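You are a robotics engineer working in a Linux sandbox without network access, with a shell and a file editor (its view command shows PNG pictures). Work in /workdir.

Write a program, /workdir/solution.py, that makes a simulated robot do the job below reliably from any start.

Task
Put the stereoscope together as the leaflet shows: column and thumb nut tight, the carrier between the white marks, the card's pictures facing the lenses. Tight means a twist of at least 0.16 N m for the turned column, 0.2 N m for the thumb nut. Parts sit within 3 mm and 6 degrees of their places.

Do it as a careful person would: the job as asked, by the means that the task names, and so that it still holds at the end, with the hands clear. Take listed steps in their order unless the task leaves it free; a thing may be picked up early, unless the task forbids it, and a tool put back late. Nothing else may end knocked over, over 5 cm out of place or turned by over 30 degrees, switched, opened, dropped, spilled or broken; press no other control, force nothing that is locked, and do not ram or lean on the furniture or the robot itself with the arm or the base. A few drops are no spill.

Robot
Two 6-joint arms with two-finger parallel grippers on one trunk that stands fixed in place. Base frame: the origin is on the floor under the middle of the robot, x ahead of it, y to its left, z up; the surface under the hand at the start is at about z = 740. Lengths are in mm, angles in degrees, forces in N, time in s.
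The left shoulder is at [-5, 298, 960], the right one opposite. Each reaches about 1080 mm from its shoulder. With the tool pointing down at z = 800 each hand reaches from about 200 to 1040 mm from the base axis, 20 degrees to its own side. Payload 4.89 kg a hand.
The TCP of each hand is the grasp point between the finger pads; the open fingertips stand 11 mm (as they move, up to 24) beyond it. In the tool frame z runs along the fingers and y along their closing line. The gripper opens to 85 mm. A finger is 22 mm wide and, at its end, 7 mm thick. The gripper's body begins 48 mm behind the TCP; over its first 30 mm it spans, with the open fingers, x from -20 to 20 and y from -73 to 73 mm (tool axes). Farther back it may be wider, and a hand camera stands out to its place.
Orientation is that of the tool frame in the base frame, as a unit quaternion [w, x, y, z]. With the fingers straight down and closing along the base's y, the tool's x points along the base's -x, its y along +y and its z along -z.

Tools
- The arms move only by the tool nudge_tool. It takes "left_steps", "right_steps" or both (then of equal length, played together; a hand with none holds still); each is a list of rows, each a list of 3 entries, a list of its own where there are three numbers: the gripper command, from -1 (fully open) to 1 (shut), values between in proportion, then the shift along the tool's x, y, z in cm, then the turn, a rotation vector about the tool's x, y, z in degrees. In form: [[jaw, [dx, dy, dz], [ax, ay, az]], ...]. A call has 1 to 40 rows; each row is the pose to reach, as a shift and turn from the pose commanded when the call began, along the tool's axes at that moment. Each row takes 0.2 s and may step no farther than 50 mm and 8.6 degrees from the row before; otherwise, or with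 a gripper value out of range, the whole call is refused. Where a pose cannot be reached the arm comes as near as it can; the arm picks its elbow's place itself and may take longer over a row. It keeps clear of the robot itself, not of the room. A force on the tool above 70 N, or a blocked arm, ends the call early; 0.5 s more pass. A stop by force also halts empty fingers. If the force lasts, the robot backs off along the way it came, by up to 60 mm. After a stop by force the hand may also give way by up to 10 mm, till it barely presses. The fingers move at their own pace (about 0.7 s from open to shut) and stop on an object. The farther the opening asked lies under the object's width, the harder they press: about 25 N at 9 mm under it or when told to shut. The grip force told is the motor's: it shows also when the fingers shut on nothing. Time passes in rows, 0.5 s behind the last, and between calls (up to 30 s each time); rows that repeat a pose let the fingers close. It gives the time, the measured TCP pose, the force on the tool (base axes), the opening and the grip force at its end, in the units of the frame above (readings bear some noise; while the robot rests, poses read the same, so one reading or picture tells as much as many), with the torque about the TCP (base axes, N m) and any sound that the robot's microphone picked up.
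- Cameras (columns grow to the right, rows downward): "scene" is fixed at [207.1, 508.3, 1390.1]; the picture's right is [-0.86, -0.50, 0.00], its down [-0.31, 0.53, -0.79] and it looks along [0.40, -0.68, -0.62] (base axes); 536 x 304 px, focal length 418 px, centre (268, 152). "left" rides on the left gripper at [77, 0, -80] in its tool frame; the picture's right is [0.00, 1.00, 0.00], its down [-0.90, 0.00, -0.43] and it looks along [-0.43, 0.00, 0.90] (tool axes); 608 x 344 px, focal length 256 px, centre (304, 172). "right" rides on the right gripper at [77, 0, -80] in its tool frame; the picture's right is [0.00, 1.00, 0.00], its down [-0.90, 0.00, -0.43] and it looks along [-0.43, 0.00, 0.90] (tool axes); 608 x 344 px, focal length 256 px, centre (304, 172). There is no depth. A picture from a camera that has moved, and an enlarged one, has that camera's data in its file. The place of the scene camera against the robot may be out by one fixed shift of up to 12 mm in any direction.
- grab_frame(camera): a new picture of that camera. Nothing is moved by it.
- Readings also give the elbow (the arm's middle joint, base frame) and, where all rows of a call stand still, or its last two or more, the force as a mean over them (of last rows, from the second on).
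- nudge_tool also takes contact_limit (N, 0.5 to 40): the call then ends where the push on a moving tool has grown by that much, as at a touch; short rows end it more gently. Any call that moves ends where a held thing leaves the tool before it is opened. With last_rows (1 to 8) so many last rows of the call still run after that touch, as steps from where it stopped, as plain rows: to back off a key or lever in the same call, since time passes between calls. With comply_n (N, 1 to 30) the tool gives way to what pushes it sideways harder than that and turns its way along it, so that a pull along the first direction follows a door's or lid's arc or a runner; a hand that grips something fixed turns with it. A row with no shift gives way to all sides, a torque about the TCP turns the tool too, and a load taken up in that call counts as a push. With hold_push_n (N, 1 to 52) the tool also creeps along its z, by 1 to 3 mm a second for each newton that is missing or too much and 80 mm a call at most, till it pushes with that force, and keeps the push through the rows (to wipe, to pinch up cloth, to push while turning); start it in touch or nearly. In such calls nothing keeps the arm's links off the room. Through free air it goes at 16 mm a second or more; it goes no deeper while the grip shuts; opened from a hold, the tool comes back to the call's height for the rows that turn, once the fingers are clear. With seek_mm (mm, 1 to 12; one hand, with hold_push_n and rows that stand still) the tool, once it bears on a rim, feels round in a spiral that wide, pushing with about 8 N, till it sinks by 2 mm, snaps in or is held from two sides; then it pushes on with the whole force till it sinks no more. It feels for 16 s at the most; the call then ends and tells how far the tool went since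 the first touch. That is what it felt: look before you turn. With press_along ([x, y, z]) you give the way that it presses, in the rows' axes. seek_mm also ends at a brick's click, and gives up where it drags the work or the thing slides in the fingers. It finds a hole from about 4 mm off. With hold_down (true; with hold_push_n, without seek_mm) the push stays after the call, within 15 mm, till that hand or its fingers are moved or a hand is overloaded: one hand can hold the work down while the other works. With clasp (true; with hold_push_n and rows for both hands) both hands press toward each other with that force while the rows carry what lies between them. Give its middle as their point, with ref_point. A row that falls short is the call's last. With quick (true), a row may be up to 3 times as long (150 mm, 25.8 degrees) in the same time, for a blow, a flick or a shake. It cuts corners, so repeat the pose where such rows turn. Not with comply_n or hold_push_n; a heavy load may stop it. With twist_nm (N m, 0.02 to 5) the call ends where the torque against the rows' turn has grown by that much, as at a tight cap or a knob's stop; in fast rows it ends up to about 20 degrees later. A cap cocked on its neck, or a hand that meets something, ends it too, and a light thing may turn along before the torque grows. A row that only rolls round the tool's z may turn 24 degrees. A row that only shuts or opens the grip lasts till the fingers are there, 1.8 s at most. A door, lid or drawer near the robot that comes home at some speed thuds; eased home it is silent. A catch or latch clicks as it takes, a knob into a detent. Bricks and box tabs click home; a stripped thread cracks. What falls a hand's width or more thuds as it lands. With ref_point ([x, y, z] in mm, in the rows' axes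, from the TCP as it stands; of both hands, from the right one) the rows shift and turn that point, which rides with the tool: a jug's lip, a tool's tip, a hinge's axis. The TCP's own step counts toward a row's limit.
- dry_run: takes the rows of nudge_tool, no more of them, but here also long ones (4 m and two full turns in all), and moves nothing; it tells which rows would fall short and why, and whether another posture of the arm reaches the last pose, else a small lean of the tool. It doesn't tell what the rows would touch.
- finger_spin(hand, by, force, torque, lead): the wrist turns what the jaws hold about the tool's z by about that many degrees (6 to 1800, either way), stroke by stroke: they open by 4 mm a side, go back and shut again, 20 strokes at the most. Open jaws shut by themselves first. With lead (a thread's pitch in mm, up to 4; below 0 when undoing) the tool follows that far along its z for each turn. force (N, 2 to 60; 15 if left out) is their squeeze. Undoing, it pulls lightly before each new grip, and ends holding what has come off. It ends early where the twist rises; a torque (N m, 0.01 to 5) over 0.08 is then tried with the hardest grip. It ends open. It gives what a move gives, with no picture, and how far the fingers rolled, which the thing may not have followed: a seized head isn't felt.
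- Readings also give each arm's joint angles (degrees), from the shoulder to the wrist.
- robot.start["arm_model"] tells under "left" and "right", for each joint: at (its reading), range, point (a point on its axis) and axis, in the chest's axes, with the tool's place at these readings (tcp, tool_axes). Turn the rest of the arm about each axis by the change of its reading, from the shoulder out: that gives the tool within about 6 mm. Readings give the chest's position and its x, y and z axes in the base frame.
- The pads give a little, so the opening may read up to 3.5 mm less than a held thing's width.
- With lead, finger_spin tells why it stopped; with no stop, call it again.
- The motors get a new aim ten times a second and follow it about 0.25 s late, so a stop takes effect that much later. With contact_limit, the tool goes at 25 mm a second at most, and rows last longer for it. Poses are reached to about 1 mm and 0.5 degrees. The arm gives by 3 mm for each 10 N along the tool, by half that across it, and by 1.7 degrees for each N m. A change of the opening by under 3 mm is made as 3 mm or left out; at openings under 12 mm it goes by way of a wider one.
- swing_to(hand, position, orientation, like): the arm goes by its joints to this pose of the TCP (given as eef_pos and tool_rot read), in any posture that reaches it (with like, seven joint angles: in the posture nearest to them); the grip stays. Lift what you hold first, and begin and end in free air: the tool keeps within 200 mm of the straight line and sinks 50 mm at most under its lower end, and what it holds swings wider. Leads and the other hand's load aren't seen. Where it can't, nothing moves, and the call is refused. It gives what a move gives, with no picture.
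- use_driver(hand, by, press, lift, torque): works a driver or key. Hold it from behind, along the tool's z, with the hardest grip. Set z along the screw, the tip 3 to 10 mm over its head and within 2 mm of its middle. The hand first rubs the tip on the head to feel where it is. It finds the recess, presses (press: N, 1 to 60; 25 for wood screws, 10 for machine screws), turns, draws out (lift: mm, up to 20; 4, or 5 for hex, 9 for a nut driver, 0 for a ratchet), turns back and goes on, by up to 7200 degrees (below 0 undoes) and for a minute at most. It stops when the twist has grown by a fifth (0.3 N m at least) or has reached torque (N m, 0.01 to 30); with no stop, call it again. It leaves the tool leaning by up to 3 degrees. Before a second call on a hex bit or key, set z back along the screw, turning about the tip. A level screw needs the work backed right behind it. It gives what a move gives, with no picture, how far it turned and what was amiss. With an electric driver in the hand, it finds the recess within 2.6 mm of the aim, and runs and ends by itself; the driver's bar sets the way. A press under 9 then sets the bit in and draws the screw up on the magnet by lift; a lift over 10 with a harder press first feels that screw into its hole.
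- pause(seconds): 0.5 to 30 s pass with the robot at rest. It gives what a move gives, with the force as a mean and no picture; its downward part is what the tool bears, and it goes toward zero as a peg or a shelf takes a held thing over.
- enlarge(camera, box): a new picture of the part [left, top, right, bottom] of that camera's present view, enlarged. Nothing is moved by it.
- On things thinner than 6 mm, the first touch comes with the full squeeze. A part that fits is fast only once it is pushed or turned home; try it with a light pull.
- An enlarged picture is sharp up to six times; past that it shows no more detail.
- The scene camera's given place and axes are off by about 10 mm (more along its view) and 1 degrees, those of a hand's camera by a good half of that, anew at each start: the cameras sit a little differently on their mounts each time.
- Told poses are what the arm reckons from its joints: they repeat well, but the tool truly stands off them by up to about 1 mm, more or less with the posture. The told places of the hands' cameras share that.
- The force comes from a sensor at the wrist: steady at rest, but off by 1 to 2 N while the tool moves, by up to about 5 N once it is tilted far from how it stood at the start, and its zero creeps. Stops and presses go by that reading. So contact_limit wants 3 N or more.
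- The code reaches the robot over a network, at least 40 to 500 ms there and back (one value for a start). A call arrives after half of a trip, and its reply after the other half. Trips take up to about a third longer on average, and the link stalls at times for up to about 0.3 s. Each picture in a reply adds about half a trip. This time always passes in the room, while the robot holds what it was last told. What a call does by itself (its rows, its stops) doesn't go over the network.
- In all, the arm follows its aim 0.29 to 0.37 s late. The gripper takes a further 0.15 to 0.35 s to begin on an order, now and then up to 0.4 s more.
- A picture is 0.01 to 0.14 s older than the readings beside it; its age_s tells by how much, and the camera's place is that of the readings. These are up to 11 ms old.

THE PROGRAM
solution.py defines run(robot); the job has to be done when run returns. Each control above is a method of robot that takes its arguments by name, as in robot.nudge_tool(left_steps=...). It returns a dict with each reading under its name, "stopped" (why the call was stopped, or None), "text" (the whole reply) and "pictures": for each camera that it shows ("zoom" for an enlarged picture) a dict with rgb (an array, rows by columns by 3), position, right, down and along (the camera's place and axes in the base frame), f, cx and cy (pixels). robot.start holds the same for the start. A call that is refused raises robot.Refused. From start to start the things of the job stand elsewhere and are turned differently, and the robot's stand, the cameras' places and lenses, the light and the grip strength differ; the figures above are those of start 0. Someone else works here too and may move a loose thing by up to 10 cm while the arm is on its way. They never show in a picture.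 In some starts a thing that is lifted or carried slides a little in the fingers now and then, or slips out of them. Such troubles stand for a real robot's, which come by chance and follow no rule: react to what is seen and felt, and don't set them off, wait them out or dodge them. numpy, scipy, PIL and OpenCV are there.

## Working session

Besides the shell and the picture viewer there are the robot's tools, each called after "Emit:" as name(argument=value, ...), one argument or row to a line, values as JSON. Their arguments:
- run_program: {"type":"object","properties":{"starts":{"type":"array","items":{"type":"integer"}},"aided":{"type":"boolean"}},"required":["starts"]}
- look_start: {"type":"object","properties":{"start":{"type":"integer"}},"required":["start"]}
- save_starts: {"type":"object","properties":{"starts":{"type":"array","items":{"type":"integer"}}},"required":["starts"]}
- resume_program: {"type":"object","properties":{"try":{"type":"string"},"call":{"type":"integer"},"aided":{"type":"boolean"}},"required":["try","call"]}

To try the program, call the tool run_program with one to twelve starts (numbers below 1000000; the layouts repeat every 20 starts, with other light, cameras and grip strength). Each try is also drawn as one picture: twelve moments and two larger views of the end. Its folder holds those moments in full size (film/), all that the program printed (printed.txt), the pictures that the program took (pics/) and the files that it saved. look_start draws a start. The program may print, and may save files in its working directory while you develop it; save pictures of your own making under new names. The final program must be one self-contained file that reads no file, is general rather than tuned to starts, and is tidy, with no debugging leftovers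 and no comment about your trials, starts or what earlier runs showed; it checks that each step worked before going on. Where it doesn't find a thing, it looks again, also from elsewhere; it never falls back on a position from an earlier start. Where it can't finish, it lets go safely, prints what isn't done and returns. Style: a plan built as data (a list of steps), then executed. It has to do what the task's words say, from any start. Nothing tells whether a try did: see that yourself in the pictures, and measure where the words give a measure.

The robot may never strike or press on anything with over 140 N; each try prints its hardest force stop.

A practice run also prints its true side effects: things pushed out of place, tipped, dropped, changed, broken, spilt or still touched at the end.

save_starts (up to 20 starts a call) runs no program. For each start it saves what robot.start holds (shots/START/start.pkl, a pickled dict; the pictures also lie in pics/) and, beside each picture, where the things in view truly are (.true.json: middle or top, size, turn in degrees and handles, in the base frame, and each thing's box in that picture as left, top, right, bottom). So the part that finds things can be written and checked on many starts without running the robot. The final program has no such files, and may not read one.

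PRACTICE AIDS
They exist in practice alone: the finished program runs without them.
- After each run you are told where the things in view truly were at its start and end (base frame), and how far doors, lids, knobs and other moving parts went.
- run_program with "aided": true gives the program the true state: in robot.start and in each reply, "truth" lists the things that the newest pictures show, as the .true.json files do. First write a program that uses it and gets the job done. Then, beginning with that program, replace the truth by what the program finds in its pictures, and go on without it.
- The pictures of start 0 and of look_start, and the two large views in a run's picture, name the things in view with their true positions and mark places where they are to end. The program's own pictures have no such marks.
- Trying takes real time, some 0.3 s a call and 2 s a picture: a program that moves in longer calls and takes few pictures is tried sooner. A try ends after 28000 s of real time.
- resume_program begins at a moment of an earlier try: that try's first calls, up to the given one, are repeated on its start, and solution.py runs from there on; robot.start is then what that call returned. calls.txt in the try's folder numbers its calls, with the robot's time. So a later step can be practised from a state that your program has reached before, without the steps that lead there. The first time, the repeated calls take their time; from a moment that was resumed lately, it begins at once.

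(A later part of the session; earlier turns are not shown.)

```bash
cd /workdir; cat dev/src/20_vision* dev/src/25_hand*
```

```text
# ----------------------------------------------------------------------------------------------------------------
# Pictures, and fitting shapes to their edges
# ----------------------------------------------------------------------------------------------------------------

CAMERA = frame((77, 0, -80), np.array([[0, 1, 0], [-0.9026, 0, -0.4306], [-0.4306, 0, 0.9026]]).T)
CAMERA[:3, :3] = Rotation.from_matrix(CAMERA[:3, :3]).as_matrix()
DEGREE = np.pi / 180


class Mount:
    """How a hand camera truly sits against its told place, and the hues that the table has in its pictures."""
    SPREAD = np.array([5.0, 4.0, 8.0, 0.6, 0.6, 0.6])

    def __init__(self):
        self.pose, self.table = np.eye(4), np.zeros(3)


class View:
    """A picture of a hand camera; screens are the bodies that may hide something in it."""

    def __init__(self, picture, tcp, mount, screens=()):
        self.rgb, self.mount, self.screens = picture['rgb'], mount, list(screens)
        axes = Rotation.from_matrix(np.c_[picture['right'], picture['down'], picture['along']]).as_matrix()
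        self.tool = frame(tcp, axes @ CAMERA[:3, :3].T)
        self.told = self.tool @ CAMERA
        self.f, self.centre = picture['f'], np.array([picture['cx'], picture['cy']]) - 0.5
        self.size = np.array(self.rgb.shape[1::-1])
        red, green, blue = np.moveaxis(self.rgb.astype(np.float32), 2, 0)
        self.tones = np.dstack([(red + green + blue) / 3, red - green, green - blue])

    @property
    def pose(self):
        return self.told @ self.mount.pose

    def from_tool(self):
        """The same view in the tool's frame, for things that ride with the tool."""
        view, back = copy.copy(self), inv(self.tool)
        view.told, view.tool = CAMERA, np.eye(4)
        view.screens = [replace(body, pose=back @ body.pose) for body in self.screens]
        return view

    def without(self, body):
        view = copy.copy(self)
        view.screens = [screen for screen in self.screens if screen is not body]
        return view

    def pixels(self, points):
        local = apply(inv(self.pose), points)
        return self.centre + self.f * local[..., :2] / np.maximum(local[..., 2:], 1e-3)

    def holds(self, pixels, margin=0):
        return ((pixels >= margin) & (pixels <= self.size - 1 - margin)).all(-1)

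    def hidden(self, points, owner=None):
        return hidden(points, self.pose[:3, 3], [body for body in self.screens if body is not owner])

    def worth(self):
        """For each pixel, how much it tells about the table: nothing where a finger is, little where it looks far."""
        columns, rows = np.meshgrid(*[np.arange(n) for n in self.size])
        rays = unit(np.dstack([columns - self.centre[0], rows - self.centre[1], np.full(rows.shape, self.f)]))
        worth = (np.maximum(0, -rays @ self.pose[2, :3]) ** 3).astype(np.float32)
        for piece in self.screens[-1].shape.pieces:
            corners = np.clip(self.pixels(apply(self.screens[-1].pose, piece.points)), -5000, 5000)
            cv2.fillConvexPoly(worth, cv2.convexHull(corners.astype(np.int32)), 0)
        return cv2.erode(worth, np.ones((7, 7)), borderValue=0)


def sample(image, pixels):
    flat = pixels.reshape(len(pixels), -1, 2).astype(np.float32)
    values = cv2.remap(image, flat[..., 0], flat[..., 1], cv2.INTER_LINEAR, borderMode=cv2.BORDER_REPLICATE)
    return values.reshape(pixels.shape[:-1] + image.shape[2:])


class Trace:
    """The picture's edges across one body's outline in one view, and how the outline moves with the poses."""
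    STEPS, PEAKS = 24, 4

    def __init__(self, view, body, reach):
        to_camera = inv(view.pose) @ body.pose
        at, along, index, contour = body.shape.outline(inv(to_camera)[:3, 3])
        local, tangent = apply(to_camera, at), along @ to_camera[:3, :3].T
        depth = np.maximum(local[:, 2:], 1e-3)
        pixels = view.centre + view.f * local[:, :2] / depth
        course = tangent[:, :2] - local[:, :2] / depth * tangent[:, 2:]
        keep = view.holds(pixels, 4) & (norm(course, axis=1) > 0.2)
        keep[keep] = ~view.hidden(apply(body.pose, at[keep]), body)
        self.count = int(keep.sum())
        if not self.count:
            return
        at, local, depth, course = at[keep], local[keep], depth[keep], course[keep]
        self.index, self.contour, self.pixels = index[keep], contour[keep], pixels[keep]
        self.weight = np.minimum(norm(course, axis=1), 1) * np.where(self.contour, 1.0, 0.5)
        self.scale = view.f / float(np.median(depth))
        course = unit(course)
        self.normal = np.c_[-course[:, 1], course[:, 0]]
        lever = np.c_[self.normal, -(self.normal * local[:, :2] / depth).sum(1)] * view.f / depth / self.scale
        self.by_mount = -np.c_[lever, np.cross(local, lever) * DEGREE]
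        lever = lever @ to_camera[:3, :3]
        self.by_pose = np.c_[lever, np.cross(at, lever) * DEGREE]
        self._find_edges(view, course, reach)

    def _find_edges(self, view, course, reach):
        step = max(0.5, reach * self.scale / self.STEPS)
        steps = np.arange(-self.STEPS - 4, self.STEPS + 5) * step
        aside = np.array([-1, -0.5, 0, 0.5, 1]) * np.clip(0.7 * self.scale, 1.5, 5)
        tones = cv2.GaussianBlur(view.tones, (0, 0), step / 2) if step > 1 else view.tones
        grid = (self.pixels[:, None, None] + steps[:, None, None] * self.normal[:, None, None]
                + aside[:, None] * course[:, None, None])
        profile = sample(tones, grid).mean(2)
        width = max(1.0, 1.0 / step)
        slope = ndimage.gaussian_filter1d(profile, width, axis=1, order=1) * width * 2.5
        level = ndimage.uniform_filter1d(profile[..., 0], 9, axis=1) + 25
        strength = np.sqrt((slope ** 2) @ np.array([1.0, 2.0, 2.0])) / level
        before, middle, after = strength[:, 3:-5], strength[:, 4:-4], strength[:, 5:-3]
        self.step = step / self.scale
        self.response = middle / (middle + 0.15)
        peaks = np.where((middle > before) & (middle >= after), middle, 0)
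        best = np.argsort(-peaks, 1)[:, :self.PEAKS]
        before, middle, after, peaks = (np.take_along_axis(a, best, 1) for a in (before, middle, after, peaks))
        fine = np.clip(0.5 * (before - after) / np.minimum(before - 2 * middle + after, -1e-6), -0.5, 0.5)
        self.offsets = (best - self.STEPS + fine) * self.step
        self.strengths = peaks ** 2 / (peaks ** 2 + 0.12 ** 2)

    def match(self, moved, tolerance):
        """For an outline moved by so much: each point's distance from its edge, and how far to trust that."""
        misses = self.offsets - moved[:, None]
        likely = self.strengths * np.exp(-0.5 * (misses / tolerance) ** 2)
        total = likely.sum(1)
        return (likely * misses).sum(1) / (total + 1e-9), self.weight * np.minimum(total, 1)


def outer(spread, axes):
    """The stiffness that holds a pose within a spread, which is given along and about other axes than its own."""
    change = np.zeros((6, 6))
    change[:3, :3] = change[3:, 3:] = axes[:3, :3]
    change[:3, 3:] = np.cross(axes[:3, 3], axes[:3, :3].T).T * DEGREE
    return change.T @ np.diag(1 / np.array(spread, float) ** 2) @ change


@dataclass
class Guess:
    """A body to be fitted to its views. It lies within spread of its present pose, along and about the given axes."""
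    body: Body
    views: list
    spread: tuple
    axes: np.ndarray = None

    def __post_init__(self):
        self.pose = self.body.pose.copy()
        self.axes = frame(self.body.middle) if self.axes is None else self.axes
        self.stiffness = outer(self.spread, inv(self.axes) @ self.pose)

    def search(self, reach, swing, freedoms=(0, 1, 5)):
        """Moves the body to the best place on a grid of two shifts and a turn, numbered as in spread."""
        traces = [t for t in (Trace(view, self.body, 1.6 * reach) for view in self.views) if t.count]
        shifts = np.linspace(-reach, reach, 21)
        swings = np.linspace(-swing, swing, 11) if swing else [0]
        grid = np.zeros((21 * 21 * len(swings), 6))
        grid[:, freedoms] = list(itertools.product(shifts, shifts, swings))
        axes = inv(self.body.pose) @ self.axes
        turns = grid[:, 3:] @ axes[:3, :3].T
        moves = np.c_[grid[:, :3] @ axes[:3, :3].T + np.cross(axes[:3, 3], turns) * DEGREE, turns]
        scores = -1e-6 * (grid ** 2).sum(1)
        for t in traces:
            some = np.arange(0, t.count, 1 + t.count // 200)
            places = np.clip(np.rint(moves @ t.by_pose[some].T / t.step).astype(int) + t.STEPS, 0, 2 * t.STEPS)
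            scores += t.response[some, places] @ t.weight[some] * t.count / len(some)
        self.body.pose = self.body.pose @ axes @ from_vector(grid[scores.argmax()]) @ inv(axes)


def fit(guesses, reaches=(3.0, 1.5, 1.0), mount=None):
    """Fits bodies, and a camera's mount if one is given, to the edges in their views.

    Returns for each body the share of its outline that lies on edges.
    """
    free = [g.body for g in guesses] + ([mount] if mount else [])
    priors = [g.pose for g in guesses] + ([np.eye(4)] if mount else [])
    stiffness = block_diag(*[g.stiffness for g in guesses], *([np.diag(mount.SPREAD ** -2)] if mount else []))
    for reach in reaches:
        traces = [(k, Trace(view, g.body, reach)) for k, g in enumerate(guesses) for view in g.views]
        traces = [(k, t) for k, t in traces if t.count]
        strain = np.concatenate([to_vector(inv(prior) @ thing.pose) for prior, thing in zip(priors, free)])
        change = np.zeros(len(strain))
        for narrowing in (0.6, 0.45, 0.35, 0.25, 0.2, 0.2):
            matrix, pull = stiffness.copy(), -stiffness @ (strain + change)
            for k, t in traces:
                columns = np.r_[6 * k:6 * k + 6, 6 * len(guesses):len(strain)]
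                slopes = np.c_[t.by_pose, t.by_mount] if mount else t.by_pose
                misses, trust = t.match(slopes @ change[columns], max(reach * narrowing, 0.7 / t.scale))
                weighed = slopes.T * trust / (0.6 ** 2 + (1.5 / t.scale) ** 2)
                matrix[np.ix_(columns, columns)] += weighed @ slopes
                pull[columns] += weighed @ misses
            change += np.linalg.solve(matrix, pull)
        for k, thing in enumerate(free):
            thing.pose = thing.pose @ from_vector(change[6 * k:6 * k + 6])
    return [edge_share(g.body, g.views) for g in guesses]


def edge_share(body, views):
    """The share of a body's visible outline that lies on edges of the pictures."""
    traces = [t for t in (Trace(view, body, 1.0) for view in views) if t.count]
    found = sum(t.match(np.zeros(t.count), max(0.5, 1.0 / t.scale))[1].sum() for t in traces)
    return float(found / (sum(t.weight.sum() for t in traces) + 5))


def locate(body, views, spread, reach=6.0):
    """Fits a body that is expected within reach of its pose; returns the share of its outline that was found."""
    guess = Guess(body, views, spread)
    share, near = fit([guess], (2.0, 1.2, 0.8))[0], body.pose
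    if reach > 3:
        looks_round = TURNS.get(body.kind, 1) > 2 and abs(body.pose[2, 2]) > 0.9
        guess.search(reach, 0 if looks_round else min(10.0, reach / body.shape.radius / DEGREE))
        farther = fit([guess], (2.0, 1.2, 0.8))[0] if max(gap(near, body.pose)) > 0.5 else 0.0
        if farther > share + 0.02:
            return farther
    body.pose = near
    return share


def hues(rgb):
    """Red over green, green over blue and brightness, as logarithms."""
    red, green, blue = np.moveaxis(np.log(np.asarray(rgb, float) + 8), -1, 0)
    return np.stack([red - green, green - blue, (red + green + blue) / 3], -1)


def skin_hues(body, some, view):
    """Which of some points of a body's skin the view shows, and their hues against the table's."""
    normals = body.shape.skin_normals[some] @ body.pose[:3, :3].T
    points, eye = apply(body.pose, body.shape.skin[some]) + 0.3 * normals, view.pose[:3, 3]
    pixels = view.pixels(points)
    seen = view.holds(pixels) & ((unit(eye - points) * normals).sum(1) > 0.3)
    seen[seen] = ~(view.hidden(points[seen], body) | hidden(points[seen], eye, [body]))
    return seen, hues(sample(view.rgb, np.clip(pixels, 0, view.size))[seen]) - view.mount.table


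def colour_share(body, views):
    """How well the views show a body's colours at its pose, from 0 to 1; each of its main materials counts alike."""
    some = np.random.default_rng(0).permutation(len(body.shape.skin))[:300]
    some = some[np.isin(body.shape.skin_materials[some], list(COLOURS))]
    materials = body.shape.skin_materials[some]
    means, spreads = np.array([COLOURS[material] for material in materials]).transpose(1, 0, 2)
    matches, counts = np.zeros(len(some)), np.zeros(len(some))
    for view in views:
        seen, found = skin_hues(body, some, view)
        matches[seen] += np.exp(-0.25 * (((found - means[seen]) / spreads[seen]) ** 2).sum(1))
        counts += seen
    groups = [materials == m for m in set(materials) if counts[materials == m].sum() > 0.08 * counts.sum()]
    return float(np.mean([matches[group].sum() / counts[group].sum() for group in groups])) if groups else 0.0


def facing(card, views):
    """Which way the card's pictures face: above zero toward its -x, as they should, and zero if no face shows.

    The back is plain; the pictures have a light sky over a dark sea.
    """
    (x, y, z), votes = card.shape.skin.T, 0.0
    for view, side in itertools.product(views, SIDES):
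        (low, sea), (high, sky) = (skin_hues(card, (x * side > 0.7) & (abs(y) < 75) & (abs(z - height) < 6), view)
                                   for height in (24, 47))
        shown = min(low.mean(), high.mean())
        if shown > 0.25:
            votes -= side * shown * np.clip((np.median(sky[:, 2]) - np.median(sea[:, 2])) / 0.38 - 1, -1, 1)
    return votes
# ----------------------------------------------------------------------------------------------------------------
# The gripper and the arm
# ----------------------------------------------------------------------------------------------------------------

WIDEST = 85.0
DOWN = turn(y=180)
STICKING = np.array([0.6, 0.6, 0.6, 0.3, 0.3, 0.4])


def fingertip(opening):
    """How far the fingertips stand beyond the TCP."""
    return 11 + 0.955 * (np.sqrt(57.15 ** 2 - (opening / 2 - 5.1) ** 2) - 43.2)


def pad_shape(opening):
    half, tip = opening / 2 + 0.1, fingertip(opening)
    profile = [(10.85, tip - 37), (10.85, tip - 3), (9.95, tip - 0.9), (7.85, tip)]
    pads = [Piece([(a * x, side * y, z) for a in SIDES for y in (half, half + 6.8) for x, z in profile], 'pad')
            for side in SIDES]
    return Shape(pads, spacing=1.0)


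@functools.cache
def finger_shape(opening):
    """The fingers and their links, as far as they block the camera's view."""
    half, tip = opening / 2, fingertip(opening)
    pieces = []
    for side in SIDES:
        pieces += [box(11.5, (side * (half - 0.3), side * (half + 8)), (tip - 38, tip + 0.7), 'pad'),
                   box(8.5, (side * (half + 7), side * (half + 15)), (tip - 38, tip - 4), 'pad'),
                   Piece([(a * x, side * y, z) for a in SIDES for x, y, z in (
                       (15, half, tip - 38), (15, half + 17, tip - 34), (15, half + 36, tip - 42),
                       (15, 76, -66), (20, half, tip - 44), (20, 5, -78))], 'pad')]
    return Shape(pieces, spacing=50)


def row_of_balls(a, b, radius, count):
    return np.c_[np.linspace(a, b, count), np.full(count, radius)]


@functools.cache
def hand_balls(opening):
    """Balls (x, y, z, radius) in the tool frame that cover the gripper and its camera."""
    half, tip = opening / 2, fingertip(opening)
    knuckle = (half + 26, tip - 44)
    rows = [row_of_balls((x, half + y, tip - (1 if abs(x) < 9 else 2)), (x, half + y, tip - 36), 1, 11)
            for x in (-10, -7, -3.5, 0, 3.5, 7, 10) for y in (1, 6)]
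    rows += [row_of_balls((x, half + 10, tip - 9), (x, half + 10, tip - 37), 4, 6) for x in (-3.5, 3.5)]
    rows += [row_of_balls((x, half + 8, tip - 43), (x, *knuckle), 7, 3) for x in (-8, 0, 8)]
    rows += [row_of_balls((x, *knuckle), (x, 60 + opening / 20, -64), 8, 5) for x in (-7, 7)]
    rows += [row_of_balls((x, half + 8, tip - 46), (x, 13, -75), 7, 5) for x in (-13, 0, 13)]
    rows += [[(0, 0, -63, 15), (0, 18, -63, 15), (0, 25, -85, 20), (0, 50, -78, 14), (-40, 12, -90, 20),
              (-40, 12, -110, 20), (90, 5, -92, 22), (62, 0, -110, 12), (0, 0, -135, 45), (0, 0, -175, 45)]]
    balls = np.vstack(rows)
    return np.vstack([balls, balls * (1, -1, 1, 1)])


def placed(pose, balls):
    return np.c_[apply(pose, balls[:, :3]), balls[:, 3]]


class Trouble(Exception):
    """A step did not go as it should."""


@dataclass
class Load:
    """A part in a hand: where it came from, what the tool bore without it, its pose in the hand (grip),
    and how it last showed there in a picture (seen, share).
    """
    body: Body
    hold: Hold
    origin: np.ndarray
    free: float
    grip: np.ndarray
    seen: np.ndarray = None
    share: float = 0.0


class Link:
    """The robot and its newest readings."""

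    def __init__(self, robot):
        self.robot, self.readings = robot, dict(robot.start)

    def call(self, control, **arguments):
        try:
            reply = getattr(self.robot, control)(**arguments)
        except self.robot.Refused as refusal:
            raise Trouble(f'{control} was refused: {refusal}') from refusal
        self.readings.update(reply)
        return reply


class Arm:
    """One arm with its gripper and its camera."""
    UPPER, FORE, SIDEWAYS, WRIST, TOOL = 425.0, 392.2, 134.0, 100.0, 242.0
    ROLL = 168.0

    def __init__(self, link, side):
        self.link, self.side, self.mount = link, side, Mount()
        self.mirror = np.array([1, -1 if side == 'left' else 1, 1])
        self.base = np.add(link.readings['chest position'], link.readings['arm_model'][side]['point'][0])
        self.aim, self.commanded = WIDEST, self.pose
        self.load, self.pads = None, []
        view = self._view(link.readings['pictures'][side], [])
        self.mount.table, self.first_view = np.median(hues(view.rgb[view.worth() > 0.5]), 0), view

    @property
    def pose(self):
        w, x, y, z = self.link.readings[self.side + '_tool_rot']
        return frame(self.link.readings[self.side + '_eef_pos'], Rotation.from_quat([x, y, z, w]).as_matrix())

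    @property
    def opening(self):
        return float(np.clip(self.link.readings[self.side + '_opening'], 0, WIDEST + 0.5))

    @property
    def twist(self):
        """The torque that works against a clockwise turn of a tool that points down."""
        return self.link.readings[self.side + '_ft_torque'][2]

    @property
    def cargo(self):
        """Points of what the hand holds, as balls in the tool frame."""
        return np.zeros((0, 4)) if self.load is None else self.load.body.balls(self.load.grip)

    def weigh(self):
        """The downward force on the tool at rest."""
        return -self.link.call('pause', seconds=0.8)[self.side + '_mean force'][2]

    def holds(self):
        """Whether the fingers still stand apart as on their load."""
        return self.opening > max(0.9, self.load.hold.width - 8)

    def height_over(self, seat):
        if not self.holds():
            raise Trouble(f'the {self.load.body.kind} has slipped out of the fingers')
        return (self.pose @ self.load.grip)[2, 3] - seat[2, 3]

    def _wrist(self, position, z):
        """The wrist's middle, the normal of the arm's plane and the last link but one, as on a right arm."""
        z = z * self.mirror
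        wrist = (position - self.base) * self.mirror - self.TOOL * z
        bearing = np.arctan2(wrist[1], wrist[0]) - np.arcsin(self.SIDEWAYS / max(norm(wrist[:2]), self.SIDEWAYS))
        inward = np.array([-np.sin(bearing), np.cos(bearing), 0])
        return wrist, inward, unit(np.cross(z, inward))

    def roll(self, pose):
        """The last joint's angle at a pose."""
        link = self._wrist(pose[:3, 3], pose[:3, 2])[2]
        x, z = pose[:3, 0] * self.mirror, pose[:3, 2] * self.mirror
        return float(np.degrees(np.arctan2(np.cross(-link, x) @ z, -link @ x)))

    def rolled(self, position, z, roll):
        """The pose with that position, tool axis and angle of the last joint."""
        link = self._wrist(position, z)[2]
        x = -(link * np.cos(roll * DEGREE) + np.cross(z * self.mirror, link) * np.sin(roll * DEGREE)) * self.mirror
        return frame(position, np.c_[x, np.cross(z, x), z])

    def links(self, pose):
        """Balls that cover the arm at a pose, or None where the pose is beyond its joints."""
        wrist, inward, link = self._wrist(pose[:3, 3], pose[:3, 2])
        z, ahead = pose[:3, 2] * self.mirror, np.cross(inward, UP)
        joint = wrist - self.WRIST * link - (self.SIDEWAYS - 7) * inward
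        along, span = joint @ ahead, np.hypot(joint @ ahead, joint[2])
        if not (240 < span < 806 and along > 130 and abs(z @ inward) < 0.94 and abs(self.roll(pose)) < self.ROLL):
            return None
        lean = np.arctan2(along, joint[2]) - np.arccos(
            (self.UPPER ** 2 + span ** 2 - self.FORE ** 2) / (2 * self.UPPER * span))
        elbow = self.UPPER * (np.sin(lean) * ahead + np.cos(lean) * UP) + 7 * inward
        if not -55 < heading((link @ ahead, link[2])) + heading((joint[2] - elbow[2], along - elbow @ ahead)) < 200:
            return None
        balls = np.vstack([row_of_balls(138 * inward, elbow + 131 * inward, 60, 7),
                           row_of_balls(elbow, elbow + 65 * inward, 62, 2), row_of_balls(elbow, joint, 46, 8),
                           row_of_balls(joint - 8 * inward, joint + 127 * inward - 15 * link, 50, 4),
                           row_of_balls(wrist - 55 * link, wrist, 48, 2),
                           row_of_balls(wrist - 15 * z, wrist + 45 * z, 50, 2)])
        return np.c_[balls[:, :3] * self.mirror + self.base, balls[:, 3]]

    def bulk(self, pose):
        """Large balls round the arm and its hand, which the other arm keeps out of."""
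        hand, links = placed(pose, np.array([(0, 0, -30, 80), (60, 0, -90, 60), (0, 0, -150, 50)])), self.links(pose)
        return hand if links is None else np.vstack([hand, links])

    def swing(self, a, b, step=44.0, swing=7.0):
        """Poses from a (left out) to b along a line, on which the last joint turns evenly."""
        rolls = self.roll(a), self.roll(b)
        rough = norm(b[:3, 3] - a[:3, 3]) / step, abs(rolls[1] - rolls[0]) / swing, gap(a, b)[1] / swing
        for count in itertools.count(int(max(1, *np.ceil(rough)))):
            shares = np.arange(1, count + 1) / count
            poses = [self.rolled(a[:3, 3] + (b[:3, 3] - a[:3, 3]) * s, unit(a[:3, 2] + (b[:3, 2] - a[:3, 2]) * s),
                                 rolls[0] + (rolls[1] - rolls[0]) * s) for s in shares]
            if count > 150 or all(gap(p, q)[1] < swing + 1 for p, q in zip([a] + poses, poses)):
                return poses

    def play(self, poses, opening=None, **options):
        """Takes the tool through the poses, one to a row; returns the last reply."""
        self.aim = self.aim if opening is None else float(np.clip(opening, 0, WIDEST))
        poses = list(poses)
        while True:
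            moves = [to_vector(inv(self.commanded) @ pose) for pose in poses[:40]]
            moves = list(itertools.takewhile(lambda v: norm(v[3:]) < 165, moves))
            reply = self.send(moves, **options)
            if not reply['stopped'] and 'hold_push_n' not in options:
                miss = to_vector(inv(poses[len(moves) - 1]) @ self.pose)
                self.commanded = self.pose @ inv(from_vector(np.clip(0.65 * miss, -STICKING, STICKING)))
            poses = poses[len(moves):]
            if reply['stopped'] or not poses:
                return reply

    def send(self, moves, **options):
        """One call of rows, each a shift and a rotation vector from the commanded pose."""
        rows = [[1 - 2 * self.aim / WIDEST, (v[:3] / 10).tolist(), v[3:].tolist()] for v in np.array(moves, float)]
        reply = self.link.call('nudge_tool', **{self.side + '_steps': rows}, **options)
        sunk = 0 if reply['stopped'] else 0.45 * options.get('hold_push_n', 0)
        self.commanded = self.pose @ shift(z=sunk)
        return reply

    def move(self, poses, **options):
        """Plays the poses; it is an error if anything stops the tool on its way."""
        stopped = self.play(poses, **options)['stopped']
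        if stopped:
            raise Trouble(f'the {self.side} arm was stopped ({stopped})')

    def settle(self, goal, point=np.eye(4)):
        """Corrects the pose until a point that rides with the tool is where the goal puts it."""
        for _ in range(2):
            distance, twist = gap(self.pose @ point, goal @ point)
            if distance < 0.5 and twist < 0.6:
                break
            self.move([shift(1.5, 1.5, 1.5) @ goal] * 2 + [goal] * 2)

    def set_fingers(self, opening):
        self.aim, commanded = opening, self.commanded
        self.send([np.zeros(6)])
        self.commanded = commanded

    def picture(self, screens, points=None):
        """A new view, enlarged to the given points if there are any."""
        if points is None:
            picture = self.link.call('grab_frame', camera=self.side)['pictures'][self.side]
        else:
            picture = self.link.call('enlarge', camera=self.side, box=self._window(points))['pictures']['zoom']
        return self._view(picture, screens)

    def _view(self, picture, screens):
        view = View(picture, self.pose[:3, 3], self.mount, screens)
        view.screens.append(Body(finger_shape(round(self.opening)), view.tool))
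        return view

    def _window(self, points):
        whole = self.link.robot.start['pictures'][self.side]
        size = np.array(whole['rgb'].shape[1::-1])
        local = apply(inv(self.pose @ CAMERA @ self.mount.pose), points)
        pixels = np.clip((whole['cx'], whole['cy']) + whole['f'] * local[:, :2] / np.maximum(local[:, 2:], 20), 0, size)
        half = size / 2 * np.clip(((np.ptp(pixels, axis=0) + 8) / size).max(), 1 / 6, 0.9)
        middle = np.clip((pixels.min(0) + pixels.max(0)) / 2, half, size - half)
        return np.rint(np.r_[middle - half, middle + half]).astype(int).tolist()
```

```bash
cd /workdir; cat dev/src/30_search* dev/src/40_room*
```

```text
# ----------------------------------------------------------------------------------------------------------------
# Searching the table for a shape
# ----------------------------------------------------------------------------------------------------------------

STANDING = (5, 5, 0.6, 0.15, 0.15, 5)
LEANING = (5, 5, 0.8, 2, 2, 5)
MOUNTED = (5, 5, 1.0, 0.5, 0.5, 5)
FREE = (5, 5, 5, 4, 4, 5)


@functools.cache
def rests(kind):
    """The poses in which a part can rest on the floor of its frame, over the origin; the upright one is first."""
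    shape = SHAPES[kind]
    planes, poses = ConvexHull(shape.corners).equations, []
    for down in [-UP] + [np.array(way, float) for way in FALLS.get(kind, ())]:
        heights = -(planes[:, :3] @ shape.middle + planes[:, 3])
        normal = planes[np.argmax(planes[:, :3] @ down / heights), :3] if down[2] >= 0 else down
        pose = frame(axes=Rotation.align_vectors([-UP], [normal])[0].as_matrix())
        poses.append(shift(*-apply(pose, shape.middle)[:2], -apply(pose, shape.corners)[:, 2].min()) @ pose)
    return poses


@functools.cache
def floors(kind):
    """Where the floor lies in a part's frame, for each way in which it can rest."""
    return np.array([likeness @ inv(rest) for rest in rests(kind) for likeness in likenesses(kind)])


def floor_under(kind, pose):
    """The most level of the floors on which a part could rest at a pose."""
    return pose @ floors(kind)[np.argmax(floors(kind)[:, :3, 2] @ pose[2, :3])]


def is_askew(kind, pose):
    return angle(floor_under(kind, pose)[:3, 2], UP) > 6


def straightened(kind, pose):
    """A part's pose, made a resting one if it leans only a little against that."""
    floor = floor_under(kind, pose)
    return pose if is_askew(kind, pose) else levelled(floor, max(floor[2, 3], TABLE)) @ inv(floor) @ pose


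def standing(body):
    """How far the pose of a loose thing may differ from the expected one."""
    if is_askew(body.kind, body.pose):
        return FREE
    return LEANING if body.kind in SLOTS or body.pose[2, 2] < 0.99 else STANDING


@functools.cache
def stencil(kind, rest):
    """Points on the level edges that a resting part shows from above, and the headings of the edges there."""
    pose, rows = rests(kind)[rest], []
    for eye in circle(190, 400, sides=8):
        at, along, _, contour = SHAPES[kind].outline(apply(inv(pose), eye))
        at, along = apply(pose, at), along @ pose[:3, :3].T
        weight = np.where(contour, 1, 0.3) * (1 - along[:, 2] ** 2) ** 2 * (at[:, 2] < Scan.LAYER * (Scan.LAYERS - 1))
        rows.append(np.c_[at, np.arctan2(along[:, 1], along[:, 0]) / DEGREE, weight])
    rows = np.vstack(rows)
    rows = rows[np.lexsort((rows[:, 1], rows[:, 0], rows[:, 2].round()))]
    shares = np.cumsum(rows[:, 4]) / rows[:, 4].sum()
    return rows[np.searchsorted(shares, (np.arange(130) + 0.5) / 130), :4]


class Scan:
    """The level edges in the space over a stretch of the table, gathered from several views."""
    CELL, LAYER, LAYERS, HEADINGS, RIM = 3.0, 4.0, 31, 8, 80

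    def __init__(self, views, low=(270, -740), high=(1130, 330), floor=TABLE):
        self.low, self.floor = np.array(low, float), floor
        self.size = tuple(np.ceil((high - self.low) / self.CELL).astype(int).tolist())
        self.edges = np.zeros((self.LAYERS, self.size[1], self.size[0]), np.complex64)
        seen, self.maps = np.full(self.edges.shape, 0.15, np.float32), {}
        for view in views:
            image = np.dstack([cv2.GaussianBlur(view.tones, (0, 0), 0.9), view.worth()])
            lens = np.array([[view.f, 0, view.centre[0]], [0, view.f, view.centre[1]], [0, 0, 1]])
            for layer in range(self.LAYERS):
                plane = inv(view.pose) @ shift(*self.low, floor + layer * self.LAYER)
                warp = lens @ (plane[:3, [0, 1, 3]] * (self.CELL, self.CELL, 1))
                flat = cv2.warpPerspective(image, warp, self.size, flags=cv2.INTER_LINEAR | cv2.WARP_INVERSE_MAP)
                dx, dy = (cv2.Sobel(flat, -1, *way, scale=0.25) for way in ((1, 0), (0, 1)))
                xx, yy, xy = (cv2.transform(a * b, np.float32([[1, 2, 2, 0]])) for a, b in ((dx, dx), (dy, dy), (dx, dy)))
                worth = cv2.erode(flat[..., 3].copy(), None)
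                gain = worth / (xx + yy + (0.12 * (flat[..., 0] + 25)) ** 2)
                self.edges[layer].real += (yy - xx) * gain
                self.edges[layer].imag -= 2 * xy * gain
                seen[layer] += worth
        self.edges /= seen

    def along(self, layer, way):
        """How clearly an edge runs along one of the headings in each cell of a layer, with a rim of empty cells."""
        if (layer, way) not in self.maps:
            response = (self.edges[layer] * np.exp(-2j * np.pi * way / self.HEADINGS)).real
            self.maps[layer, way] = np.pad(np.rint(100 * response).astype(np.int8), self.RIM)
        return self.maps[layer, way]

    def wall(self):
        """The y of the wall on the right, from the long edge at its foot; None if there is no such edge."""
        xs, ys = (self.low[i] + self.CELL * np.arange(self.size[i]) for i in (0, 1))
        clearness = self.edges[0].real[:, (xs > 380) & (xs < 900)].mean(1) * (ys < -480)
        return ys[clearness.argmax()] if clearness.max() > 0.2 else None

    def places(self, kind, rest=0):
        """A resting part where it matches the edges, as (score, body), the best first."""
        points = stencil(kind, rest)
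        span = 60 if kind == 'leaflet' else 360 / (TURNS.get(kind, 1) if abs(rests(kind)[rest][2, 2]) > 0.9 else 1)
        count = 1 if span < 45 else int(np.ceil(span * DEGREE * min(140, SHAPES[kind].radius) / 5))
        best, yaws = np.full(self.size[::-1], -1, np.int16), np.zeros(self.size[::-1])
        for yaw in (np.arange(count) / count - 0.5) * span:
            cells = np.rint(apply(turn(z=yaw), points[:, :3]) / (self.CELL, self.CELL, self.LAYER)).astype(int)
            ways = np.rint((points[:, 3] + yaw) * self.HEADINGS / 180).astype(int) % self.HEADINGS
            score = np.zeros_like(best)
            for (x, y, layer), way in zip((cells + (self.RIM, self.RIM, 0)).tolist(), ways.tolist()):
                score += self.along(layer, way)[y:y + self.size[1], x:x + self.size[0]]
            yaws[score > best] = yaw
            np.maximum(best, score, out=best)
        rows, columns = np.nonzero((best == ndimage.maximum_filter(best, 9)) & (best > 0))
        for i in np.argsort(-best[rows, columns])[:300]:
            cell = rows[i], columns[i]
            place = shift(*(self.low + self.CELL * np.array(cell[::-1])), self.floor) @ turn(z=yaws[cell])
            yield best[cell] / (100 * len(points)), Body(SHAPES[kind], place @ rests(kind)[rest], kind)


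def reversed_pose(body):
    """The body's pose if it were the other way round in the same place."""
    over = turn(x=180) if body.kind in ('nut', 'lens') else turn(z=180)
    return body.pose @ shift(*body.shape.middle) @ over @ shift(*-body.shape.middle)


def overlap(a, b):
    return norm(a.middle - b.middle) < a.shape.radius + b.shape.radius and any(
        x.shape.distance(apply(inv(x.pose) @ y.pose, [*y.shape.sparse, y.shape.middle])).min() < -1.5
        for x, y in ((a, b), (b, a)))


@dataclass
class Find:
    """A body as fitted to views, and how well its edges and its colours agree with them."""
    body: Body
    edges: float = 0.0
    colours: float = 0.0

    @property
    def rating(self):
        return self.edges + self.colours

    @property
    def likely(self):
        return (self.edges > 0.42 and self.colours > 0.3) or (self.edges > 0.68 and self.colours > 0.1)

    @property
    def sure(self):
        return self.edges > 0.54 and self.colours > 0.42


def examine(body, views, spread, reach=5.0, bias=0.1):
    """Fits a copy of the body to the views; if its two ends differ, it is turned round where that wins by the bias."""
    views, finds = [view.without(body) for view in views], []
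    mistakable = body.kind in ('rail', 'hood', 'nut') or (body.kind == 'lens' and body.pose[2, 2] < 0.5)
    for pose in [body.pose] + ([reversed_pose(body)] if mistakable else []):
        trial = replace(body, pose=pose)
        finds.append(Find(trial, locate(trial, views, spread, reach), colour_share(trial, views)))
    find = finds[-1] if finds[-1].rating > finds[0].rating + bias else finds[0]
    if body.kind == 'card' and facing(find.body, views) < -3 * bias:
        find.body.pose = reversed_pose(find.body)
    return find


def search(kind, views, scan, allowed, expected=()):
    """Looks for a thing at the expected poses, then all over the scan in each way that it can rest; None if in vain."""

    def scanned(rest):
        places = list(itertools.islice((place for place in scan.places(kind, rest) if allowed(place[1])), 20))
        places = [place for place in places if place[0] > places[0][0] - 0.15]
        return [body for _, body in sorted(places, key=lambda p: -p[0] - 0.4 * colour_share(p[1], views))[:3]]

    best, first = Find(None), [Body(SHAPES[kind], pose, kind) for pose in expected]
    for bodies in itertools.chain([first], map(scanned, range(kind == 'card', len(rests(kind))))):
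        for body in bodies:
            find = examine(body, views, standing(body), 15 if kind == 'leaflet' else 5, 0.1 * (bodies is first))
            best = max(best, find, key=lambda f: (f.sure, f.likely, f.rating))
            if best.sure:
                return best.body
    return best.body if best.likely else None


# ----------------------------------------------------------------------------------------------------------------
# Planning: free ways, grips and viewpoints
# ----------------------------------------------------------------------------------------------------------------

NEIGHBOURS = Shape([box((-700, 300), (30, 700), (0, 40), 'air'), box((-700, 300), (160, 700), (0, 130), 'air'),
                    box((0, 300), (100, 700), (0, 270), 'air')], spacing=200)

PARKED = dict(left=shift(380, 380, 1130) @ DOWN, right=shift(380, -340, 1130) @ DOWN)


def space(a, b):
    """The least distance between two sets of balls."""
    return (cdist(a[:, :3], b[:, :3]) - a[:, 3:] - b[:, 3]).min()


@dataclass
class Grasp:
    """How an arm takes a part (the part then lying at start), and the pose in which it is to leave it."""
    arm: Arm
    hold: Hold
    lean: float
    tool: np.ndarray
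    start: np.ndarray
    end: np.ndarray
    cost: float


class Room:
    """What stands on the table, and where the arms may go."""
    HOVER, TRANSIT, SNUG = 70.0, 105.0, 1.4

    def __init__(self, arms):
        self.arms, self.bodies, self.fences = arms, {}, []
        self.wall, self.back = -1000.0, 1200.0
        self.tried = collections.Counter()

    def fence_in(self):
        """Keeps the arms out of the place to the left of the parts, and from behind the leaflet."""
        leaflet = self.bodies['leaflet'].balls()
        left = max(body.balls()[:, 1].max() for body in self.bodies.values())
        self.fences = [Body(NEIGHBOURS, shift(leaflet[:, 0].min(), left, TABLE))]
        self.back = leaflet[:, 0].max() + 10

    def other(self, arm):
        return self.arms[1 - self.arms.index(arm)]

    def others(self, *left_out):
        busy = list(left_out) + [arm.load.body for arm in self.arms if arm.load]
        return [body for body in self.bodies.values() if body not in busy] + self.fences

    def clearance(self, balls, bodies):
        low, high = (balls[:, :3] - balls[:, 3:]).min(0), (balls[:, :3] + balls[:, 3:]).max(0)
        near = [b for b in bodies if norm(np.clip(b.middle, low, high) - b.middle) < b.shape.radius + 40]
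        return min([low[2] - TABLE, low[1] - self.wall - 10, self.back - high[0]] + [b.clearance(balls) for b in near])

    def room_at(self, arm, pose, opening, bodies, cargo=()):
        """How much room there is round an arm, its hand and its cargo (balls in the tool frame) at a pose."""
        links = arm.links(pose)
        if links is None:
            return -100.0
        hand = placed(pose, np.vstack([hand_balls(round(opening)), *cargo]))
        return min(self.clearance(links, bodies) - 3, self.clearance(hand, bodies))

    def route(self, arm, goal):
        """Poses that lead the arm and what it holds to the goal, or None."""
        bodies, cargo = self.others(), arm.cargo
        still = self.other(arm).bulk(self.other(arm).pose)

        def room(pose):
            return min(self.room_at(arm, pose, arm.opening, bodies, [cargo]), space(arm.bulk(pose), still))

        def above(pose, height):
            pose = raised(pose, max(0.0, height - pose[2, 3]))
            inward = unit((arm.base - pose[:3, 3]) * (1, 1, 0))
            return next((p for p in (shift(*inward * d) @ pose for d in range(0, 200, 20)) if arm.links(p) is not None),
                        pose)

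        def wanted(pose):
            return min([13.5] + [least for at, least in ends if apart(at, pose) < 80])

        start = above(arm.pose, 0)
        ends = [(pose, max(room(pose), -20) - 1.5) for pose in (start, goal)]
        hanging = np.vstack([hand_balls(round(arm.opening)), cargo])
        low = max(TABLE + self.TRANSIT + pose[2, 3] - placed(pose, hanging)[:, 2].min() for pose in (start, goal))
        low = low if apart(start, goal) > 120 else 0.0
        top = max(start[2, 3], goal[2, 3], low)
        centre = arm.rolled(np.array([560, arm.base[1] * 0.45, 1120]), -UP, (arm.roll(start) + arm.roll(goal)) / 2)
        detours = [[above(start, h), above(goal, h)] for h in (low, top, top + 40, top + 90, top + 150, top + 220)]
        detours += [[above(start, h), centre, above(goal, h)] for h in (top + 40, 1060, 1130)]
        backed = [pose @ shift(z=-100) for pose in (start, goal)]
        detours += [[backed[0], above(backed[0], h), above(backed[1], h), backed[1]] for h in (top + 90, top + 220)]
        detours += [[shift(*way) @ start, above(shift(*way) @ start, h), above(goal, h)]
                    for distance in (50, 100) for way in circle(distance, 0, sides=8) for h in (top + 10, top + 90)]
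        for detour in detours:
            corners = [start] + detour + [goal]
            legs = [(a, b) for a, b in zip(corners, corners[1:]) if max(gap(a, b)) > 0.5] or [(start, goal)]
            if all(room(pose) >= wanted(pose) for a, b in legs for pose in arm.swing(a, b, 16, 6)):
                legs = [(arm.pose, start)] + legs if apart(arm.pose, start) > 1 else legs
                return [pose for a, b in legs for pose in arm.swing(a, b, *((36, 7) if arm.load else (44, 14))) + [b]]
        return None

    def handling_cost(self, arm, hold, tool, part, pose, rise, bodies):
        """The cost of gripping or releasing a part at a pose and moving it up from there, or None if that won't go."""
        at = straightened(part.kind, pose) @ tool
        lean, slant, least = angle(at[:3, 2], -UP), abs(at[2, 1]), 40.0
        if lean > 62 or slant > 0.35 or any(arm.links(raised(at, h)) is None for h in (0, rise)):
            return None
        parked = self.other(arm).bulk(PARKED[self.other(arm).side])
        if space(arm.bulk(raised(at @ shift(z=-self.HOVER), 170)), parked) < 15:
            return None
        for there, opening, near in ((at, hold.approach, bodies + [replace(part, pose=pose)]), (at, hold.width, bodies),
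                                     (at @ shift(z=-self.HOVER), hold.approach, bodies),
                                     (at @ shift(z=-self.HOVER / 2), hold.approach, bodies),
                                     (raised(at, rise / 2), hold.width, bodies), (raised(at, rise), hold.width, bodies)):
            least = min(least, self.room_at(arm, there, opening, near))
            if least < self.SNUG:
                return None
        return lean / 60 + max(0.0, lean - 45) / 25 + 3 * slant + (arm.roll(at) / 200) ** 2 + max(0.0, 5 - least) / 20

    def grasp(self, part, ends, rise, bodies, fitting=True, start=None):
        """The best way to bring a part from where it lies to one of the poses in ends, or None.

        Fitting is left to the right arm, and to the holds that are made for it. Ways that were tried count as worse.
        """
        start, turns, best = part.pose if start is None else start, likenesses(part.kind), None
        holds = [hold for hold in HOLDS[part.kind] if hold.fitting or not fitting]
        options = [(hold.cost + hold.fitting * abs(lean) / 60 + (arm.side == 'left') + 0.3 * self.tried[arm, hold, lean],
                    arm, hold, lean, flip) for arm in self.arms[:1 if fitting else 2] for hold in holds
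                   for lean in hold.leans for flip in (SIDES if len(turns) == 1 else [1])]
        for cost, arm, hold, lean, flip in sorted(options, key=lambda option: option[0]):
            if best and cost > best.cost - 0.3:
                break
            tool, chosen = hold.tool(lean, flip), []
            for poses in ([start], ends):
                rated = [(self.handling_cost(arm, hold, tool, part, p @ t, rise, bodies), p @ t)
                         for p in poses for t in turns]
                rated = [r for r in rated if r[0] is not None]
                if not rated:
                    break
                chosen.append(min(rated, key=lambda r: r[0]))
            else:
                total = cost + chosen[0][0] + chosen[1][0]
                if not best or total < best.cost:
                    best = Grasp(arm, hold, lean, tool, chosen[0][1], chosen[1][1], total)
        return best

    def rolls(self, arm, position, opening, bodies):
        """The widest range over which the last joint can turn a hand that points down there."""
        free = [(self.room_at(arm, arm.rolled(position, -UP, roll), opening, bodies) > self.SNUG, roll)
                for roll in range(-160, 161, 10)]
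        runs = [[roll for _, roll in run] for is_free, run in itertools.groupby(free, lambda f: f[0]) if is_free]
        widest = max(runs, key=len, default=[])
        if len(widest) < 8:
            raise Trouble('there is no room to turn the hand')
        return widest[0], widest[-1]

    def open_ground(self, part):
        """A place on the table for the part, with much room round it."""
        taken = np.vstack([body.balls() for body in self.others(part)])[:, :2]
        grid = np.array(list(itertools.product(range(440, 741, 20), np.arange(self.wall + 240, 60, 20))))
        room = cdist(grid, taken).min(1) - part.shape.radius
        return shift(*grid[np.argmax(np.minimum(room, 70) - 0.08 * norm(grid - (570, -150), axis=1))], TABLE)

    def drag(self, part):
        """How to slide a cramped part into the open: an arm, its pose with the shut fingertips on the part, and a shift."""
        bodies, balls = self.others(part), part.balls()
        taken = np.vstack([apply(body.pose, body.shape.skin[::5]) for body in bodies if body not in self.fences])[:, :2]
        room = min(3.0, *(body.clearance(balls) for body in bodies)) - 2

        def openness(way):
            points = balls[:, :2] + way[:2]
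            return (min(70, cdist(points, taken).min(), (points[:, 1].min() - self.wall) / 2, points[:, 0].min() - 360)
                    - 0.1 * norm(way) - 0.08 * norm(points.mean(0) - (570, -150)))

        ways = sorted(np.vstack([circle(distance, 0, sides=16) for distance in (60, 100, 150)]), key=openness)[:-25:-1]
        ways = [way for way in ways if all(body.clearance(balls + np.r_[way * share, 0]) > room
                                           for share in np.linspace(0.1, 1, 10) for body in bodies)]
        top = apply(part.pose, part.shape.skin[part.shape.skin_normals @ part.pose[2, :3] > 0.85])
        top = top[np.argsort(norm(top[:, :2] - part.middle[:2], axis=1))]
        for way, spot, lean, arm in itertools.product(ways[:5], top[:len(top) // 2:1 + len(top) // 8], (0, 30, 45, 58),
                                                      self.arms):
            for bearing, roll in itertools.product(range(0, 360, 30), (0, 180, 90, -90) if lean else [0]):
                axes = turn(z=bearing) @ turn(y=lean) @ DOWN @ turn(z=roll)
                hand = placed(axes, hand_balls(0))
                hand[:, 2] -= hand[:, 3]
                pose = shift(*spot - hand[hand[:, 2] < hand[:, 2].min() + 0.3, :3].mean(0)) @ axes
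                poses = [pose, raised(pose, 12), raised(pose, 12) @ shift(z=-self.HOVER)]
                poses += [shift(*way * share) @ pose for share in (0.33, 0.67, 1)]
                if all(self.room_at(arm, there, 0, bodies) > 1.4 for there in poses):
                    return arm, pose, way
        raise Trouble(f'there is no way to get at the {part.kind}')

    def slots(self, kind, others):
        """The poses in the holder that are meant for such a part and are free."""
        if kind not in SLOTS or 'holder' not in self.bodies:
            return []
        poses = [self.bodies['holder'].pose @ t @ shift(*slot) for t in likenesses('holder') for slot in SLOTS[kind]]
        return [pose for pose in poses if all(apart(pose, body.pose) > 60 for body in others if body.kind in SLOTS)]

    def stands(self, part):
        """Upright poses in which a part can be put aside."""
        if part.kind == 'card':
            return self.slots('card', self.others(part))
        ground = self.open_ground(part)
        return [ground @ turn(z=yaw) for yaw in range(0, 360 // TURNS.get(part.kind, 1), 30)]

    def showing_places(self, arm, near):
        """Tool poses near a given one at which the held part hangs over, and shows against, the bare table."""
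        bodies, cargo = self.others(), arm.cargo

        def cost(pose):
            points, total = apply(pose, cargo[:, :3]), gap(pose, near)[0] / 450
            for eye, weight in (((pose @ CAMERA)[:3, 3], 1.0), (raised(pose, 1000)[:3, 3], 0.4)):
                behind = eye + (points - eye) * (eye[2] - TABLE - 1) / np.maximum(eye[2] - points[:, 2:], 10)
                total += weight * hidden(behind, eye, bodies).mean()
            return total

        ways = [way for height in (15, 60) for r in (0, 50, 100) for way in circle(r, height, sides=8 if r else 1)]
        poses = sorted((shift(*way) @ near for way in ways), key=cost)
        return (pose for pose in poses if self.room_at(arm, pose, arm.opening, bodies, [cargo]) > 18)

    def viewpoints(self, arm, points, earlier=()):
        """Tool poses from which the arm's camera sees the points well and from a new side, the best first.

        A thin upright thing is best seen on its face.
        """
        middle = (points.min(0) + points.max(0)) / 2
        distance = max(210.0, 1.5 * norm(points - middle, axis=1).max())
        bodies, rated = self.others(), []
        face = np.linalg.eigh(np.cov(points[:, :2].T))[1][:, 0]
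        face *= np.ptp(points[:, :2] @ face) < 10
        screens = [body for body in self.bodies.values() if body.clearance(np.c_[points[::5], 0 * points[::5, 0]]) > 1.2]

        def slant(tool):
            sideways = unit(middle - (tool @ CAMERA)[:3, 3]) * (1, 1, 0)
            return sideways / max(0.43, norm(sideways))

        for bearing, lean, extra in itertools.product(range(0, 360, 30), (0, -20, 16), (0, 80)):
            axes = turn(z=bearing) @ DOWN @ turn(y=lean)
            along = (axes @ CAMERA)[:3, 2]
            eye = middle - along * (distance + extra)
            pose = shift(*(eye - (axes @ CAMERA)[:3, 3])) @ axes
            if arm.links(pose) is not None:
                novelty = min([0.7 * abs(np.cross(slant(pose), slant(tool))[2]) + 0.15 * norm(slant(pose) - slant(tool)) ** 2
                               for tool in earlier] + [1.1])
                effort = abs(arm.roll(pose) - arm.roll(arm.pose)) / 400 + abs(lean) / 100 + extra / 200
                rated.append((effort - novelty - 1.5 * abs(along[:2] @ face) + 2 * hidden(points, eye, screens).mean(), pose))
        for _, pose in sorted(rated, key=lambda r: r[0]):
            if self.room_at(arm, pose, arm.opening, bodies, [arm.cargo]) > 15:
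                yield pose
```

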